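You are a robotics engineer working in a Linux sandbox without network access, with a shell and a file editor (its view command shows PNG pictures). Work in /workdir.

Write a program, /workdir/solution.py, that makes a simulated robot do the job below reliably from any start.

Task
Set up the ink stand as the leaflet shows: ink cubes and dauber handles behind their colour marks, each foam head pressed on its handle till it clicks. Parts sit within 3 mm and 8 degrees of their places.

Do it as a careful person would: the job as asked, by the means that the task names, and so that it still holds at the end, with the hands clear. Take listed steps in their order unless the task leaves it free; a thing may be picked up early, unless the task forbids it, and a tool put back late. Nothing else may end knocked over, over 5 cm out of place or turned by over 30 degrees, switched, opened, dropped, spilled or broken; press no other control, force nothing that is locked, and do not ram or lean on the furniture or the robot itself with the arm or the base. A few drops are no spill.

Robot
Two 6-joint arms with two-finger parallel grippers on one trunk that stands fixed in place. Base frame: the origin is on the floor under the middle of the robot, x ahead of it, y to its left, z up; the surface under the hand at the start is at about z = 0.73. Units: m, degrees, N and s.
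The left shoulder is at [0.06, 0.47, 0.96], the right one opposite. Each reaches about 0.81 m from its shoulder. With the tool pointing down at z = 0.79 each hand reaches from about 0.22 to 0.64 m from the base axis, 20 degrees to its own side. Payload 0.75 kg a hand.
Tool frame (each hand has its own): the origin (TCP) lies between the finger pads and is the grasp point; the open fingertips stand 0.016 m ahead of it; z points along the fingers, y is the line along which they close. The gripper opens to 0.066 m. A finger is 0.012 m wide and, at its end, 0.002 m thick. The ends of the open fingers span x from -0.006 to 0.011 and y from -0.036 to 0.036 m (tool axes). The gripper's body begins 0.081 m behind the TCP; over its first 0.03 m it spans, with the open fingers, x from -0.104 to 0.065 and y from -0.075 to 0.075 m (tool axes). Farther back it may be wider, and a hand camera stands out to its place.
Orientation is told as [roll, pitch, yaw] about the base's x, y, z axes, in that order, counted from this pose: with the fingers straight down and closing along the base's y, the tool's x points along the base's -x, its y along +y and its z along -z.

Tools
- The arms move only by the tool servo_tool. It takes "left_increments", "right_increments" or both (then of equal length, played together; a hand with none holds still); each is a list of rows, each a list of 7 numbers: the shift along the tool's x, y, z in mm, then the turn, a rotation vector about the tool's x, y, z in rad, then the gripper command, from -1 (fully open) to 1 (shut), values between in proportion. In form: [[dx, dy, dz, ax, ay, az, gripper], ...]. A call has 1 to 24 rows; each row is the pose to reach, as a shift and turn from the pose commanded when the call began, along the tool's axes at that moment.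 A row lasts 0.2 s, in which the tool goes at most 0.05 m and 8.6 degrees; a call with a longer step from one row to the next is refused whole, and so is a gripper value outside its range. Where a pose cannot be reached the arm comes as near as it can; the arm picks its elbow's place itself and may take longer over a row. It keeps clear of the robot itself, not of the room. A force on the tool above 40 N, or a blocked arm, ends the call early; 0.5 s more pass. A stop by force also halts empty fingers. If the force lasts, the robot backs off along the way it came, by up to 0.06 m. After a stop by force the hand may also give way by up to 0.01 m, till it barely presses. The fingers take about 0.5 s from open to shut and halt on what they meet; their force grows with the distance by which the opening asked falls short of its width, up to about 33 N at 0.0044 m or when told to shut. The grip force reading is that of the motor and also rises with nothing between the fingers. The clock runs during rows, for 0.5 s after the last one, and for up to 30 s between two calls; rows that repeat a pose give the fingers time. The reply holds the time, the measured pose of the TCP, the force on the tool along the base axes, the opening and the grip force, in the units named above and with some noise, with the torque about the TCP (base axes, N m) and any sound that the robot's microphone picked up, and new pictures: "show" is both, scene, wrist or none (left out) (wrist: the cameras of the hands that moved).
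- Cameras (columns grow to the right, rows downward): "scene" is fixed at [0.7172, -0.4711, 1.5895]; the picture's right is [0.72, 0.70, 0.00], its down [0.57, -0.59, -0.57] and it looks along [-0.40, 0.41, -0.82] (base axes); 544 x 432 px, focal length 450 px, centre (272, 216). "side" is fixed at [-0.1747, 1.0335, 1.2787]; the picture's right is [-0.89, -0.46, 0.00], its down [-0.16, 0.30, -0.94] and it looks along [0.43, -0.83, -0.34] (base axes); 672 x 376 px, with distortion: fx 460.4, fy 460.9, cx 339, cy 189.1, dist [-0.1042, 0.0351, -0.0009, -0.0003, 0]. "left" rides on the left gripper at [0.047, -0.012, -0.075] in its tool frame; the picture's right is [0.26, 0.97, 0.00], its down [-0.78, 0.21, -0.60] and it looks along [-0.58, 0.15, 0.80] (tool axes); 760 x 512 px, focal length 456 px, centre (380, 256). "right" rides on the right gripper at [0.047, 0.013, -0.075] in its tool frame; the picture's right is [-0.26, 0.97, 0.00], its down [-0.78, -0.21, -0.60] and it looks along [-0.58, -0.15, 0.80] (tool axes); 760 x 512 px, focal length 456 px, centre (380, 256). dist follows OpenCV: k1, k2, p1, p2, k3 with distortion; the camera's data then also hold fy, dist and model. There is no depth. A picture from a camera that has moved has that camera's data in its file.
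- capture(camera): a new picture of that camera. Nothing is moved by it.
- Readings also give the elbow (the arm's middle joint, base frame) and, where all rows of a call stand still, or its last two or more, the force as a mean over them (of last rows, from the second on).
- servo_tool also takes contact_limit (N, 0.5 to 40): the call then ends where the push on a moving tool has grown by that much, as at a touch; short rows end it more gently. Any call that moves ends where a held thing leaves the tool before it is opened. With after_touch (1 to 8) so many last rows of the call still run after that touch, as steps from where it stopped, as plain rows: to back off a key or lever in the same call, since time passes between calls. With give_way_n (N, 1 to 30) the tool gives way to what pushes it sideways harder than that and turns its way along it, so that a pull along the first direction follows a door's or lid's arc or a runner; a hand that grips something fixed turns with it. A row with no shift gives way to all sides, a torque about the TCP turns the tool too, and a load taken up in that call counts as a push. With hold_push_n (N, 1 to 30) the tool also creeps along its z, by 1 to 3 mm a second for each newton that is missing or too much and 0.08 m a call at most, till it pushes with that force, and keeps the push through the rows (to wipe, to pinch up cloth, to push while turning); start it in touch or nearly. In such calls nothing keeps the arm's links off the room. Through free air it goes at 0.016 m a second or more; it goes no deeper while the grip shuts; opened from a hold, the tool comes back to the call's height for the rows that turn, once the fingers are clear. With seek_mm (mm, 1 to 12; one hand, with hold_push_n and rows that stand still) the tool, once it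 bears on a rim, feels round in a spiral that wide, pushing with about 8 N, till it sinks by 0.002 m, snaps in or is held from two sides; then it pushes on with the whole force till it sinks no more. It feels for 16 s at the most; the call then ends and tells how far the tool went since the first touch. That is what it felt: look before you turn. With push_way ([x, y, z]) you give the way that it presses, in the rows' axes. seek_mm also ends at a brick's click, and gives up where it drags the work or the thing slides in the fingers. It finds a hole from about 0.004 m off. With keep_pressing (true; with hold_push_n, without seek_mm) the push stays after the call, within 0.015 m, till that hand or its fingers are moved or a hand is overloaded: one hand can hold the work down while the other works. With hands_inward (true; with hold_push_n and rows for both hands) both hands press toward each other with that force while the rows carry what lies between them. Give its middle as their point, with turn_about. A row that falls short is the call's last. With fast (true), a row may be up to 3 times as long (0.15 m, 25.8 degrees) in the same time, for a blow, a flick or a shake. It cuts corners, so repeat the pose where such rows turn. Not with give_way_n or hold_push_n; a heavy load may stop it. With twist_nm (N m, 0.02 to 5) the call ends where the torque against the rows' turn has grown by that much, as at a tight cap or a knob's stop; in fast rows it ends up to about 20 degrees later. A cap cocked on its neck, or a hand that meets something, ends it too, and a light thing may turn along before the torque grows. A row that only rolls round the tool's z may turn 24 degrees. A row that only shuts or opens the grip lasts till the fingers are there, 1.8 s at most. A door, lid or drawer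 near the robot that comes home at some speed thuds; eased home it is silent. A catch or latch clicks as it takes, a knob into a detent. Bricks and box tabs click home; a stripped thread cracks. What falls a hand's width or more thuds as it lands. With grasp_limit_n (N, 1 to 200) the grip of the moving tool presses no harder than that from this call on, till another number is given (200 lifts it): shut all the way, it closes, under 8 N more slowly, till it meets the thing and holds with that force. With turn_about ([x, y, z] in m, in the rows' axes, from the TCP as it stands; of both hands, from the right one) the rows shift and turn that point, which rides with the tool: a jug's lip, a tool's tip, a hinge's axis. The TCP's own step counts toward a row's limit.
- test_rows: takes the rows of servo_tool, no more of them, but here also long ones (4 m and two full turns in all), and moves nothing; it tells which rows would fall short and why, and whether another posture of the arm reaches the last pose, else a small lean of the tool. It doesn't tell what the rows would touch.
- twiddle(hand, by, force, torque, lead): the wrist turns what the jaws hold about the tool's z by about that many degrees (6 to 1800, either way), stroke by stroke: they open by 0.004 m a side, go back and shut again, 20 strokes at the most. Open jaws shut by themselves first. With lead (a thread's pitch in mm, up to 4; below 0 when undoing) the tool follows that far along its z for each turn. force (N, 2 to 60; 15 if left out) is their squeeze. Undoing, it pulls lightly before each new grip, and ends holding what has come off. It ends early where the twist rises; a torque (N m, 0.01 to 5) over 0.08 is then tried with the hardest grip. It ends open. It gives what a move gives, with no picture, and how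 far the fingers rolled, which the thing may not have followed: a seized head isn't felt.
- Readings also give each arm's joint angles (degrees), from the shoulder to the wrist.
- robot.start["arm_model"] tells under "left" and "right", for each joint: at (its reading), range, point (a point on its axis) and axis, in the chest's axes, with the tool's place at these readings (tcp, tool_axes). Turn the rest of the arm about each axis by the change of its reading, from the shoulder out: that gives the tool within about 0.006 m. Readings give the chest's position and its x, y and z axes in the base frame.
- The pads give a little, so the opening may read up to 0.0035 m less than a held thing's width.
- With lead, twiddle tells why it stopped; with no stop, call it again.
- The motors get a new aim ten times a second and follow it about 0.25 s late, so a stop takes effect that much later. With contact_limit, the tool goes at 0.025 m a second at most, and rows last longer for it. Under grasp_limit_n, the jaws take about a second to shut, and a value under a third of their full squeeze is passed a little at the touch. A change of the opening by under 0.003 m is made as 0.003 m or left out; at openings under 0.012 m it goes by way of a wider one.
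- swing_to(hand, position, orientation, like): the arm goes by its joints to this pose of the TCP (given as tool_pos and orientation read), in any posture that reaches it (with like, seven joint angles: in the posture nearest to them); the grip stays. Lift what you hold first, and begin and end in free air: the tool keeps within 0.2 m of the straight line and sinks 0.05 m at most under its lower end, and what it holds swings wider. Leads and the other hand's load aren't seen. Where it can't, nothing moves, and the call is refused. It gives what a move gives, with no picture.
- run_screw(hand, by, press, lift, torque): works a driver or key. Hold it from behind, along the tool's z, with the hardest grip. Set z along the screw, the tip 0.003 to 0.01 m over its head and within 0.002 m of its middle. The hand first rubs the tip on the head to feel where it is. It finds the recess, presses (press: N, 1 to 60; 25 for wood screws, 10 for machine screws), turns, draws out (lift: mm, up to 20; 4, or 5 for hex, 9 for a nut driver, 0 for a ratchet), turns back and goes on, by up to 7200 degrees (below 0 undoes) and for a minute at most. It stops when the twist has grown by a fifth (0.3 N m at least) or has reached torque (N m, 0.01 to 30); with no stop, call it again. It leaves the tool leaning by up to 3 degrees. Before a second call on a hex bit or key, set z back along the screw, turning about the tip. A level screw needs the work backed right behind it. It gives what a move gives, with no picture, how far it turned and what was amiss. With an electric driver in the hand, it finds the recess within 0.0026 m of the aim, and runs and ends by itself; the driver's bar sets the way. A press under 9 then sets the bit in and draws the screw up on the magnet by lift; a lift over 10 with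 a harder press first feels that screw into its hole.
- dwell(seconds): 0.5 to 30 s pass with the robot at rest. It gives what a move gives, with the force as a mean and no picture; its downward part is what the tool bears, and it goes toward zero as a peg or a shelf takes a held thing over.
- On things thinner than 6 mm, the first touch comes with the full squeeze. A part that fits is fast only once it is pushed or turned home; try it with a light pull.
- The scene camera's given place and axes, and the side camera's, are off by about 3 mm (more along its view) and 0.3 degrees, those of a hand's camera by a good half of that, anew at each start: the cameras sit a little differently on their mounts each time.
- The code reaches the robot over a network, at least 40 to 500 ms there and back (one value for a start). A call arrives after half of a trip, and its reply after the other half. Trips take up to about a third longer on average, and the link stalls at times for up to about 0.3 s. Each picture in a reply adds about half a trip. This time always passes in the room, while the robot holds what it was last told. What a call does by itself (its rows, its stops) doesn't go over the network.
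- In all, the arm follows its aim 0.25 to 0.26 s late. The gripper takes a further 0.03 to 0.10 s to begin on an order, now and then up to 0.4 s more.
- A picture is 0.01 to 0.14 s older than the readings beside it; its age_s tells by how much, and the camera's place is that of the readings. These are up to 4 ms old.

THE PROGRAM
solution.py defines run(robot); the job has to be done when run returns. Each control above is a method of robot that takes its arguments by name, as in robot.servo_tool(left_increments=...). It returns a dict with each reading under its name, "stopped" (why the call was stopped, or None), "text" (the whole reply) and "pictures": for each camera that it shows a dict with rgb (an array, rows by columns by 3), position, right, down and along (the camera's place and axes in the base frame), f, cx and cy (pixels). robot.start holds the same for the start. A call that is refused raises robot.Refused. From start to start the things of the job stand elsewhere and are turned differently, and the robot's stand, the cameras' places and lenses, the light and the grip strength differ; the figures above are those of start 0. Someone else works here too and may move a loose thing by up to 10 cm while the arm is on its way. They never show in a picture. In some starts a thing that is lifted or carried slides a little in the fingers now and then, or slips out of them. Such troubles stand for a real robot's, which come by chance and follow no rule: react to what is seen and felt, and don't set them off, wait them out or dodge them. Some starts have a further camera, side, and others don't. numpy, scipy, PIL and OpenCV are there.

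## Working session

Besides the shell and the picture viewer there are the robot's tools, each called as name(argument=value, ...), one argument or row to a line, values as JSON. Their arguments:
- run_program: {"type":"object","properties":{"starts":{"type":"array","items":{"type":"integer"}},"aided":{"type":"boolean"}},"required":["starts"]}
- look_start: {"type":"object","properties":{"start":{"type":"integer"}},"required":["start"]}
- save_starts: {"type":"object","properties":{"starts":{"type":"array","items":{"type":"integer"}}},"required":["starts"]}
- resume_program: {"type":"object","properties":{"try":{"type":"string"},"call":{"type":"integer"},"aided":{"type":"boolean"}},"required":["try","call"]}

Start 0 reads:
clock: 0.0
left_tool_pos: [0.2739, 0.0919, 1.0669]
left_orientation: [0.8, 0.4, -0.2]
left_ft_force: [0.2, 0.1, 0.5]
left_torque: [-0.03, 0.02, 0.02]
left_width: 0.066
left_grip_force: 0.1
left_joint angles: [60.5, 15.9, 0.0, 67.5, 0.0, 97.5, 60.2]
left_elbow: [0.1289, 0.3491, 1.232]
right_tool_pos: [0.3636, -0.2031, 0.9774]
right_orientation: [-0.4, 0.7, 0.2]
right_ft_force: [0.3, -0.9, -0.2]
right_torque: [-0.02, 0.03, -0.01]
right_width: 0.066
right_grip_force: 0.1
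right_joint angles: [41.3, 10.8, 0.0, 92.0, 0.1, 78.0, 41.0]
right_elbow: [0.1458, -0.394, 1.244]
chest position: [-0.0, 0.0, 0.9601]
chest axes: [[1.0, 0.0, 0.0], [0.0, 1.0, 0.0], [0.0, 0.0, 1.0]]
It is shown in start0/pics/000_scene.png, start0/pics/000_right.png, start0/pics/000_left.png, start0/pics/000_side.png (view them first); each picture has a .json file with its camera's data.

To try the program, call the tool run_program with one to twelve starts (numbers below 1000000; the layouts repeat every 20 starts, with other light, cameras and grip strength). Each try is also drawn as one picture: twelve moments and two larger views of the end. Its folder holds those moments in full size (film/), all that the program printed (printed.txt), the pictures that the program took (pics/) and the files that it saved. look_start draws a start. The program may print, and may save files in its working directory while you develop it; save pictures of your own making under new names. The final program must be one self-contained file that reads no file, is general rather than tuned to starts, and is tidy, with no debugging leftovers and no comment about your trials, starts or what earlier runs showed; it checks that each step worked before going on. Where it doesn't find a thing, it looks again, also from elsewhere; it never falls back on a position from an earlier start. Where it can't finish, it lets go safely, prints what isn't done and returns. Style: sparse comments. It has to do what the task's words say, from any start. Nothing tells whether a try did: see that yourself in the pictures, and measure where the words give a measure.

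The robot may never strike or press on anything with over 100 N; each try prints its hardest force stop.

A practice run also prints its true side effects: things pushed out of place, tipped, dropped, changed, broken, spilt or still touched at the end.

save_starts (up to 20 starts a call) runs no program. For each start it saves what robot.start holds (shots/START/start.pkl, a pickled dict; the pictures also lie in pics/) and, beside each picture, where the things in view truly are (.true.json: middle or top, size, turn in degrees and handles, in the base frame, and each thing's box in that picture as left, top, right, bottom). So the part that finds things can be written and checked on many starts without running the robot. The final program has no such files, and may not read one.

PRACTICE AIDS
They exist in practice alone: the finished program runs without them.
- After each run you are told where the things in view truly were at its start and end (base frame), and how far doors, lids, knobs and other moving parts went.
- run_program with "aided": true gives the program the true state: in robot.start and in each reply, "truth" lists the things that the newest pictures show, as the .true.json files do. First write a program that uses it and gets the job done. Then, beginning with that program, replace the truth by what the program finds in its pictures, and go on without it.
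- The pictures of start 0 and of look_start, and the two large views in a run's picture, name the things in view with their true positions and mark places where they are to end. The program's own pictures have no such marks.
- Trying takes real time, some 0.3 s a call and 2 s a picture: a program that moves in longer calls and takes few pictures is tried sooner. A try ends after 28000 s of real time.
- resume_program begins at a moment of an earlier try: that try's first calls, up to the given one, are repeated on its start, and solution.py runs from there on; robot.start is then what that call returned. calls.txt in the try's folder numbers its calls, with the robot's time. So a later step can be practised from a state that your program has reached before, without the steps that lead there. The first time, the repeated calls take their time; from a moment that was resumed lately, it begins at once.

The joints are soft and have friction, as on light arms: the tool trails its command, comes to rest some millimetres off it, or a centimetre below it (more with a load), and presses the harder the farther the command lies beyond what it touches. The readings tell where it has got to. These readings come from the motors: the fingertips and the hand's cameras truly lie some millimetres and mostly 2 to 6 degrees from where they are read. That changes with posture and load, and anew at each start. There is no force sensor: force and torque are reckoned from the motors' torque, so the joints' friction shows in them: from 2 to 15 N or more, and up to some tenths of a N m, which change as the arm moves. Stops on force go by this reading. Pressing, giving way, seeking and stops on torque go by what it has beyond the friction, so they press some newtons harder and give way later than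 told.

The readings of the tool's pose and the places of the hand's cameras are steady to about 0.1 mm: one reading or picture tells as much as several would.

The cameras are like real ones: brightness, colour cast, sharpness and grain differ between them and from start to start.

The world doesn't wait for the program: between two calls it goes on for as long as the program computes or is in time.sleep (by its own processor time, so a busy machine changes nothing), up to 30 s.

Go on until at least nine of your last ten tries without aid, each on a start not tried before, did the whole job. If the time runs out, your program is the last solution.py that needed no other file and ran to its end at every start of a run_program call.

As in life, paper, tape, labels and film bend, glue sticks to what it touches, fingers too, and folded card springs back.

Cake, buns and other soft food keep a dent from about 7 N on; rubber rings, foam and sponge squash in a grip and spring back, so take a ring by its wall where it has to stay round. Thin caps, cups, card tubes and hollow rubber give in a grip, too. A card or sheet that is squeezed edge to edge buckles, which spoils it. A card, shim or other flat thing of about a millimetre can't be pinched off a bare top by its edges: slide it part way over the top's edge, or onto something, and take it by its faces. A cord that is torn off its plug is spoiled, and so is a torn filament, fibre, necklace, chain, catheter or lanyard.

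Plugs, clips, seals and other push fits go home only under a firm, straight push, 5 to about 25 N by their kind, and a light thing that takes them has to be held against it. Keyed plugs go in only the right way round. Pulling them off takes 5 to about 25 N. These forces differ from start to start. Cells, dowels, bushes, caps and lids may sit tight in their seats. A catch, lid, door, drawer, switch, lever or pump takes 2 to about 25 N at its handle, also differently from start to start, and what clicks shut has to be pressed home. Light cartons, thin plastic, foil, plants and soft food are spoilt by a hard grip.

```bash
cd /workdir; ls -laR . | head -50; cat start0/pics/*.json; nproc; free -g; python3 -c "import numpy, scipy, cv2, PIL; print(numpy.__version__, scipy.__version__, cv2.__version__, PIL.__version__)"; python3 --version
```

```text
.:
total 16
drwxr-xr-x  4 agent agent 4096 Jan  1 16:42 .
drwxr-xr-x 22 root  root  4096 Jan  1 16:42 ..
drwxr-xr-x  2 agent agent 4096 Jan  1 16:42 pics
drwxr-xr-x  3 agent agent 4096 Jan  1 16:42 start0

./pics:
total 8
drwxr-xr-x 2 agent agent 4096 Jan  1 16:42 .
drwxr-xr-x 4 agent agent 4096 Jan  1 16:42 ..

./start0:
total 12
drwxr-xr-x 3 agent agent 4096 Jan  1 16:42 .
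drwxr-xr-x 4 agent agent 4096 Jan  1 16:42 ..
drwxr-xr-x 2 agent agent 4096 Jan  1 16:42 pics

./start0/pics:
total 1880
drwxr-xr-x 2 agent agent   4096 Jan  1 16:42 .
drwxr-xr-x 3 agent agent   4096 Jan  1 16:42 ..
-rw-r--r-- 1 agent agent    196 Jan  1  1970 000_left.json
-rw-r--r-- 1 agent agent 592010 Jan  1  1970 000_left.png
-rw-r--r-- 1 agent agent    201 Jan  1  1970 000_right.json
-rw-r--r-- 1 agent agent 583417 Jan  1  1970 000_right.png
-rw-r--r-- 1 agent agent    197 Jan  1  1970 000_scene.json
-rw-r--r-- 1 agent agent 401155 Jan  1  1970 000_scene.png
-rw-r--r-- 1 agent agent    279 Jan  1  1970 000_side.json
-rw-r--r-- 1 agent agent 319062 Jan  1  1970 000_side.png
{"position": [0.2273, 0.079, 1.1421], "right": [-0.2535, 0.9672, 0.0144], "down": [0.7802, 0.1957, 0.5942], "along": [0.572, 0.1618, -0.8042], "f": 456.4, "cx": 380.0, "cy": 256.0, "age_s": 0.027}{"position": [0.3169, -0.1897, 1.0528], "right": [0.2517, 0.9677, -0.0111], "down": [0.7833, -0.1969, 0.5896], "along": [0.5684, -0.1571, -0.8076], "f": 456.4, "cx": 380.0, "cy": 256.0, "age_s": 0.028}{"position": [0.7172, -0.4711, 1.5895], "right": [0.7152, 0.6989, 0.0], "down": [0.5733, -0.5867, -0.5719], "along": [-0.3997, 0.409, -0.8203], "f": 450.5, "cx": 272.0, "cy": 216.0, "age_s": 0.024}{"position": [-0.1747, 1.0335, 1.2787], "right": [-0.8873, -0.4612, 0.0], "down": [-0.1569, 0.3019, -0.9403], "along": [0.4337, -0.8343, -0.3403], "f": 460.4, "cx": 339.0, "cy": 189.1, "fy": 460.9, "dist": [-0.1042, 0.0351, -0.0009, -0.0003, 0], "model": "radial", "age_s": 0.02}2
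               total        used        free      shared  buff/cache   available
Mem:               3           0           3           0           0           3
Swap:              0           0           0
2.3.5 1.16.1 4.12.0 12.3.0
Python 3.13.15
```

View /workdir/start0/pics/000_scene.png

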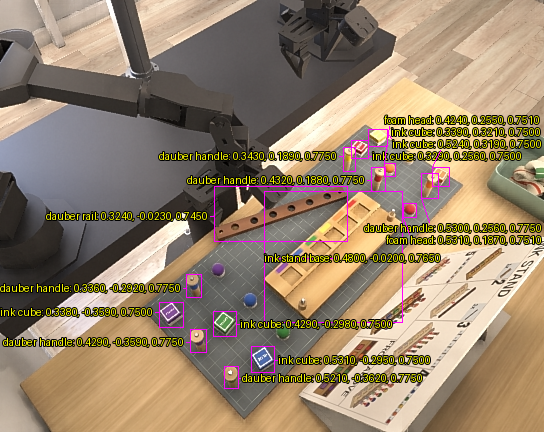

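View /workdir/start0/pics/000_right.png

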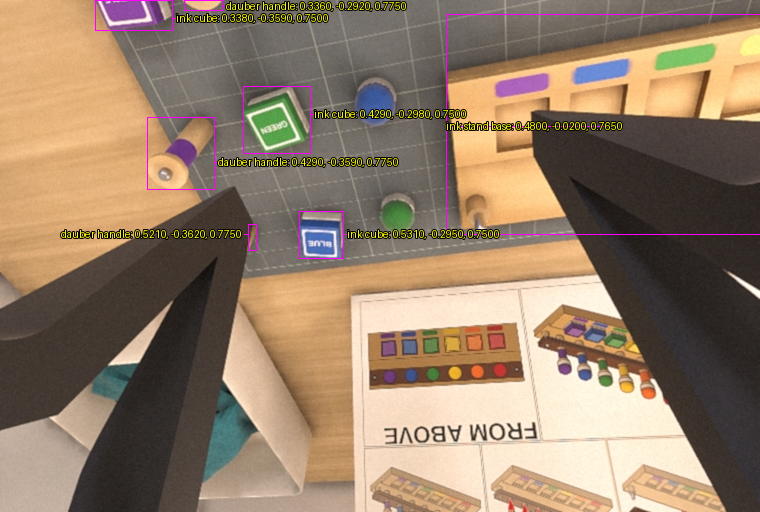

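View /workdir/start0/pics/000_left.png

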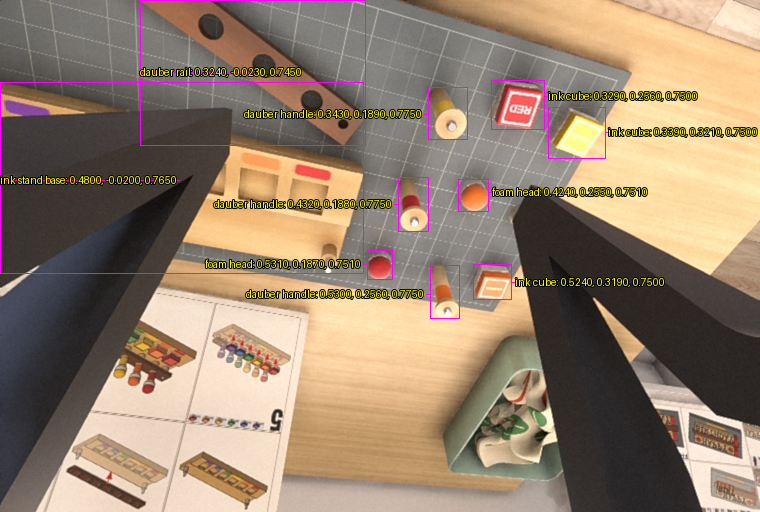

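View /workdir/start0/pics/000_side.png

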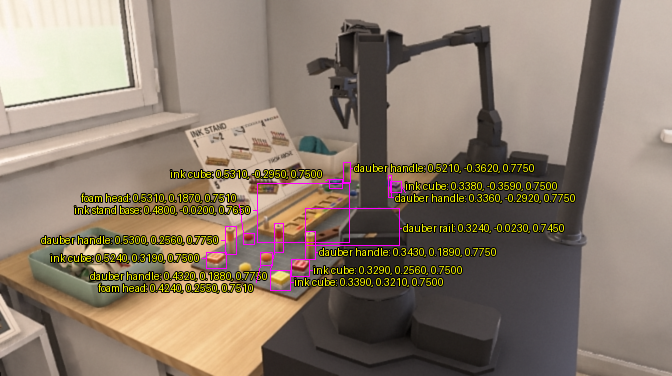

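save_starts(
  starts=[0,1,2,3,4,5,6,7,8,9,10,11,12,13,14,15,16,17,18,19],
)

```text
shots/0: start.pkl, pics/000_scene.true.json, pics/000_right.true.json, pics/000_left.true.json, pics/000_side.true.json
shots/1: start.pkl, pics/000_scene.true.json, pics/000_right.true.json, pics/000_left.true.json, pics/000_side.true.json
shots/2: start.pkl, pics/000_scene.true.json, pics/000_right.true.json, pics/000_left.true.json, pics/000_side.true.json
shots/3: start.pkl, pics/000_scene.true.json, pics/000_right.true.json, pics/000_left.true.json, pics/000_side.true.json
shots/4: start.pkl, pics/000_scene.true.json, pics/000_right.true.json, pics/000_left.true.json, pics/000_side.true.json
shots/5: start.pkl, pics/000_scene.true.json, pics/000_right.true.json, pics/000_left.true.json, pics/000_side.true.json
shots/6: start.pkl, pics/000_scene.true.json, pics/000_right.true.json, pics/000_left.true.json, pics/000_side.true.json
shots/7: start.pkl, pics/000_scene.true.json, pics/000_right.true.json, pics/000_left.true.json, pics/000_side.true.json
shots/8: start.pkl, pics/000_scene.true.json, pics/000_right.true.json, pics/000_left.true.json, pics/000_side.true.json
shots/9: start.pkl, pics/000_scene.true.json, pics/000_right.true.json, pics/000_left.true.json, pics/000_side.true.json
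shots/10: start.pkl, pics/000_scene.true.json, pics/000_right.true.json, pics/000_left.true.json, pics/000_side.true.json
shots/11: start.pkl, pics/000_scene.true.json, pics/000_right.true.json, pics/000_left.true.json, pics/000_side.true.json
shots/12: start.pkl, pics/000_scene.true.json, pics/000_right.true.json, pics/000_left.true.json, pics/000_side.true.json
shots/13: start.pkl, pics/000_scene.true.json, pics/000_right.true.json, pics/000_left.true.json, pics/000_side.true.json
shots/14: start.pkl, pics/000_scene.true.json, pics/000_right.true.json, pics/000_left.true.json, pics/000_side.true.json
shots/15: start.pkl, pics/000_scene.true.json, pics/000_right.true.json, pics/000_left.true.json, pics/000_side.true.json
shots/16: start.pkl, pics/000_scene.true.json, pics/000_right.true.json, pics/000_left.true.json, pics/000_side.true.json
shots/17: start.pkl, pics/000_scene.true.json, pics/000_right.true.json, pics/000_left.true.json, pics/000_side.true.json
shots/18: start.pkl, pics/000_scene.true.json, pics/000_right.true.json, pics/000_left.true.json, pics/000_side.true.json
shots/19: start.pkl, pics/000_scene.true.json, pics/000_right.true.json, pics/000_left.true.json, pics/000_side.true.json
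```

```bash
cd /workdir; ls shots/0 shots/0/pics; cat shots/0/pics/000_scene.true.json; echo; python3 -c "
import pickle
s=pickle.load(open('shots/0/start.pkl','rb'))
for k,v in s.items():
    if k=='pictures':
        for c,p in v.items(): print(c,{a:(b if a!='rgb' else b.shape) for a,b in p.items()})
    else: print(k,repr(v))
"
```

```text
shots/0:
pics
start.pkl

shots/0/pics:
000_left.json
000_left.png
000_left.true.json
000_right.json
000_right.png
000_right.true.json
000_scene.json
000_scene.png
000_scene.true.json
000_side.json
000_side.png
000_side.true.json
{"time_s": 0.0, "things": [{"name": "ink stand base", "centre": [0.48, -0.02, 0.765], "size": [0.32, 0.12, 0.053], "yaw": -90.0, "tilt": 0, "foot_top_z": [0.739, 0.792], "box": [264, 191, 402, 322]}, {"name": "dauber rail", "centre": [0.324, -0.023, 0.745], "size": [0.32, 0.032, 0.012], "yaw": -114.0, "tilt": 0, "foot_top_z": [0.739, 0.751], "box": [214, 186, 347, 241]}, {"name": "ink cube", "centre": [0.329, 0.256, 0.75], "size": [0.032, 0.032, 0.023], "yaw": -83.0, "tilt": 0, "foot_top_z": [0.739, 0.762], "box": [351, 140, 368, 158]}, {"name": "dauber handle", "centre": [0.432, 0.188, 0.775], "size": [0.024, 0.024, 0.072], "yaw": -90.0, "tilt": 0, "foot_top_z": [0.739, 0.81], "box": [371, 167, 385, 191]}, {"name": "ink cube", "centre": [0.524, 0.319, 0.75], "size": [0.032, 0.032, 0.023], "yaw": -83.0, "tilt": 0, "foot_top_z": [0.739, 0.762], "box": [432, 167, 449, 186]}, {"name": "dauber handle", "centre": [0.53, 0.256, 0.775], "size": [0.024, 0.024, 0.072], "yaw": -90.0, "tilt": 0, "foot_top_z": [0.739, 0.81], "box": [421, 173, 438, 198]}, {"name": "ink cube", "centre": [0.339, 0.321, 0.75], "size": [0.032, 0.032, 0.023], "yaw": -95.0, "tilt": 0, "foot_top_z": [0.739, 0.762], "box": [368, 129, 387, 146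]}, {"name": "dauber handle", "centre": [0.343, 0.189, 0.775], "size": [0.024, 0.024, 0.072], "yaw": -90.0, "tilt": 0, "foot_top_z": [0.739, 0.81], "box": [343, 147, 355, 171]}, {"name": "ink cube", "centre": [0.429, -0.298, 0.75], "size": [0.032, 0.032, 0.023], "yaw": -82.0, "tilt": 0, "foot_top_z": [0.739, 0.762], "box": [213, 311, 236, 336]}, {"name": "dauber handle", "centre": [0.521, -0.362, 0.775], "size": [0.024, 0.024, 0.072], "yaw": -90.0, "tilt": 0, "foot_top_z": [0.739, 0.81], "box": [224, 366, 238, 388]}, {"name": "ink cube", "centre": [0.531, -0.295, 0.75], "size": [0.032, 0.032, 0.023], "yaw": -103.0, "tilt": 0, "foot_top_z": [0.739, 0.762], "box": [251, 346, 274, 372]}, {"name": "dauber handle", "centre": [0.336, -0.292, 0.775], "size": [0.024, 0.024, 0.072], "yaw": -90.0, "tilt": 0, "foot_top_z": [0.739, 0.81], "box": [186, 274, 201, 297]}, {"name": "ink cube", "centre": [0.338, -0.359, 0.75], "size": [0.032, 0.032, 0.023], "yaw": -95.0, "tilt": 0, "foot_top_z": [0.739, 0.762], "box": [159, 302, 183, 327]}, {"name": "dauber handle", "centre": [0.429, -0.359, 0.775], "size": [0.024, 0.024, 0.072], "yaw": -90.0, "tilt": 0, "foot_top_z": [0.739, 0.81], "box": [190, 329, 206, 352]}, {"name": "foam head", "centre": [0.531, 0.187, 0.751], "size": [0.027, 0.027, 0.024], "yaw": -90.0, "tilt": 0, "foot_top_z": [0.739, 0.762], "box": [403, 203, 416, 217]}, {"name": "foam head", "centre": [0.424, 0.255, 0.751], "size": [0.027, 0.027, 0.024], "yaw": -90.0, "tilt": 0, "foot_top_z": [0.739, 0.762], "box": [384, 163, 395, 176]}]}
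stopped None
text 'clock: 0.0\nleft_tool_pos: [0.2739, 0.0919, 1.0669]\nleft_orientation: [0.8, 0.4, -0.2]\nleft_ft_force: [0.2, 0.1, 0.5]\nleft_torque: [-0.03, 0.02, 0.02]\nleft_width: 0.066\nleft_grip_force: 0.1\nleft_joint angles: [60.5, 15.9, 0.0, 67.5, 0.0, 97.5, 60.2]\nleft_elbow: [0.1289, 0.3491, 1.232]\nright_tool_pos: [0.3636, -0.2031, 0.9774]\nright_orientation: [-0.4, 0.7, 0.2]\nright_ft_force: [0.3, -0.9, -0.2]\nright_torque: [-0.02, 0.03, -0.01]\nright_width: 0.066\nright_grip_force: 0.1\nright_joint angles: [41.3, 10.8, 0.0, 92.0, 0.1, 78.0, 41.0]\nright_elbow: [0.1458, -0.394, 1.244]\nchest position: [-0.0, 0.0, 0.9601]\nchest axes: [[1.0, 0.0, 0.0], [0.0, 1.0, 0.0], [0.0, 0.0, 1.0]]'
clock 0.0
left_tool_pos [0.2739, 0.0919, 1.0669]
left_orientation [0.8, 0.4, -0.2]
left_ft_force [0.2, 0.1, 0.5]
left_torque [-0.03, 0.02, 0.02]
left_width 0.066
left_grip_force 0.1
left_joint angles [60.5, 15.9, 0.0, 67.5, 0.0, 97.5, 60.2]
left_elbow [0.1289, 0.3491, 1.232]
right_tool_pos [0.3636, -0.2031, 0.9774]
right_orientation [-0.4, 0.7, 0.2]
right_ft_force [0.3, -0.9, -0.2]
right_torque [-0.02, 0.03, -0.01]
right_width 0.066
right_grip_force 0.1
right_joint angles [41.3, 10.8, 0.0, 92.0, 0.1, 78.0, 41.0]
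right_elbow [0.1458, -0.394, 1.244]
chest position [-0.0, 0.0, 0.9601]
chest axes [[1.0, 0.0, 0.0], [0.0, 1.0, 0.0], [0.0, 0.0, 1.0]]
scene {'position': array([ 0.7172, -0.4711,  1.5895]), 'right': array([0.7152, 0.6989, 0.    ]), 'down': array([ 0.5733, -0.5867, -0.5719]), 'along': array([-0.3997,  0.409 , -0.8203]), 'f': 450.5, 'cx': 272.0, 'cy': 216.0, 'age_s': 0.024, 'rgb': (432, 544, 3)}
right {'position': array([ 0.3169, -0.1897,  1.0528]), 'right': array([ 0.2517,  0.9677, -0.0111]), 'down': array([ 0.7833, -0.1969,  0.5896]), 'along': array([ 0.5684, -0.1571, -0.8076]), 'f': 456.4, 'cx': 380.0, 'cy': 256.0, 'age_s': 0.028, 'rgb': (512, 760, 3)}
left {'position': array([0.2273, 0.079 , 1.1421]), 'right': array([-0.2535,  0.9672,  0.0144]), 'down': array([0.7802, 0.1957, 0.5942]), 'along': array([ 0.572 ,  0.1618, -0.8042]), 'f': 456.4, 'cx': 380.0, 'cy': 256.0, 'age_s': 0.027, 'rgb': (512, 760, 3)}
side {'position': array([-0.1747,  1.0335,  1.2787]), 'right': array([-0.8873, -0.4612,  0.    ]), 'down': array([-0.1569,  0.3019, -0.9403]), 'along': array([ 0.4337, -0.8343, -0.3403]), 'f': 460.4, 'cx': 339.0, 'cy': 189.1, 'fy': 460.9, 'dist': array([-0.1042,  0.0351, -0.0009, -0.0003,  0.    ]), 'model': 'radial', 'age_s': 0.02, 'rgb': (376, 672, 3)}
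arm_model {'left': {'at': [60.48, 15.91, 0.01, 67.46, 0.02, 97.55, 60.21], 'range': [[-175.0, 175.0], [-104.0, 70.0], [0.0, 0.0], [2.0, 178.0], [-175.0, 175.0], [-105.0, 126.0], [-175.0, 175.0]], 'point': [[0.06, 0.47, -0.048], [0.06, 0.47, 0.0], [0.06, 0.47, 0.0], [0.1287, 0.3486, 0.2722], [0.2266, 0.1757, 0.2953], [0.2755, 0.0893, 0.3068], [0.2747, 0.0907, 0.2021]], 'axis': [[0.0, 0.0, -1.0], [0.8702, 0.4927, 0.0], [0.0, 0.0, 0.0], [0.8702, 0.4927, 0.0], [-0.4894, 0.8644, -0.1155], [0.8702, 0.4927, -0.0004], [0.0082, -0.0137, 0.9999]], 'slides': [False, False, False, False, False, False, False], 'tcp': [0.274, 0.092, 0.1071], 'tool_axes': [[-1.0, 0.0039, 0.0075], [0.004, 0.9999, 0.0136], [-0.0074, 0.0137, -0.9999]]}, 'right': {'at': [41.25, 10.81, 0.0, 91.99, 0.14, 78.03, 41.0], 'range': [[-175.0, 175.0], [-104.0, 70.0], [0.0, 0.0], [2.0, 178.0], [-175.0, 175.0], [-105.0, 126.0], [-175.0, 175.0]], 'point': [[0.06, -0.47, -0.0481], [0.06, -0.47, 0.0], [0.06, -0.47, 0.0], [0.1463, -0.3943, 0.2835], [0.2929, -0.2657, 0.2392], [0.3662, -0.2014, 0.2171], [0.3649, -0.2022, 0.1124]], 'axis': [[0.0, 0.0, 1.0], [-0.6594, 0.7518, 0.0], [0.0, 0.0, 0.0], [-0.6594, 0.7518, 0.0], [0.7331, 0.643, -0.2214], [-0.659, 0.7522, 0.0024], [-0.0124, -0.0077, -0.9999]], 'slides': [False, False, False, False, False, False, False], 'tcp': [0.3638, -0.203, 0.0174], 'tool_axes': [[-0.9999, -0.0031, 0.0116], [-0.0032, 1.0, -0.0076], [-0.0116, -0.0077, -0.9999]]}}
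```

```bash
cd /workdir; mkdir -p v; python3 -c "
import pickle, cv2, numpy as np
for cam,sc in (('scene',1),('side',1)):
  for part in range(2):
    ims=[]
    for i in range(part*10,part*10+10):
        s=pickle.load(open(f'shots/{i}/start.pkl','rb'))
        if cam not in s['pictures']: print(i,'no',cam); continue
        im=s['pictures'][cam]['rgb'][:,:,::-1].copy()
        print(i,cam,im.shape)
        im=cv2.resize(im,(544,432))
        cv2.putText(im,str(i),(5,25),0,1,(0,0,255),2)
        ims.append(im)
    while len(ims)%4: ims.append(np.zeros_like(ims[0]))
    cv2.imwrite(f'v/{cam}{part}.png',np.vstack([np.hstack(ims[k:k+4]) for k in range(0,len(ims),4)]))
"
```

```text
0 scene (432, 544, 3)
1 scene (432, 544, 3)
2 scene (432, 544, 3)
3 scene (432, 544, 3)
4 scene (432, 544, 3)
5 scene (432, 544, 3)
6 scene (432, 544, 3)
7 scene (432, 544, 3)
8 scene (432, 544, 3)
9 scene (432, 544, 3)
10 scene (432, 544, 3)
11 scene (432, 544, 3)
12 scene (432, 544, 3)
13 scene (432, 544, 3)
14 scene (432, 544, 3)
15 scene (432, 544, 3)
16 scene (432, 544, 3)
17 scene (432, 544, 3)
18 scene (432, 544, 3)
19 scene (432, 544, 3)
0 side (376, 672, 3)
1 side (376, 672, 3)
2 side (376, 672, 3)
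3 side (376, 672, 3)
4 side (376, 672, 3)
5 side (376, 672, 3)
6 side (376, 672, 3)
7 side (376, 672, 3)
8 side (376, 672, 3)
9 side (376, 672, 3)
10 side (376, 672, 3)
11 side (376, 672, 3)
12 side (376, 672, 3)
13 side (376, 672, 3)
14 side (376, 672, 3)
15 side (376, 672, 3)
16 side (376, 672, 3)
17 side (376, 672, 3)
18 side (376, 672, 3)
19 side (376, 672, 3)
```

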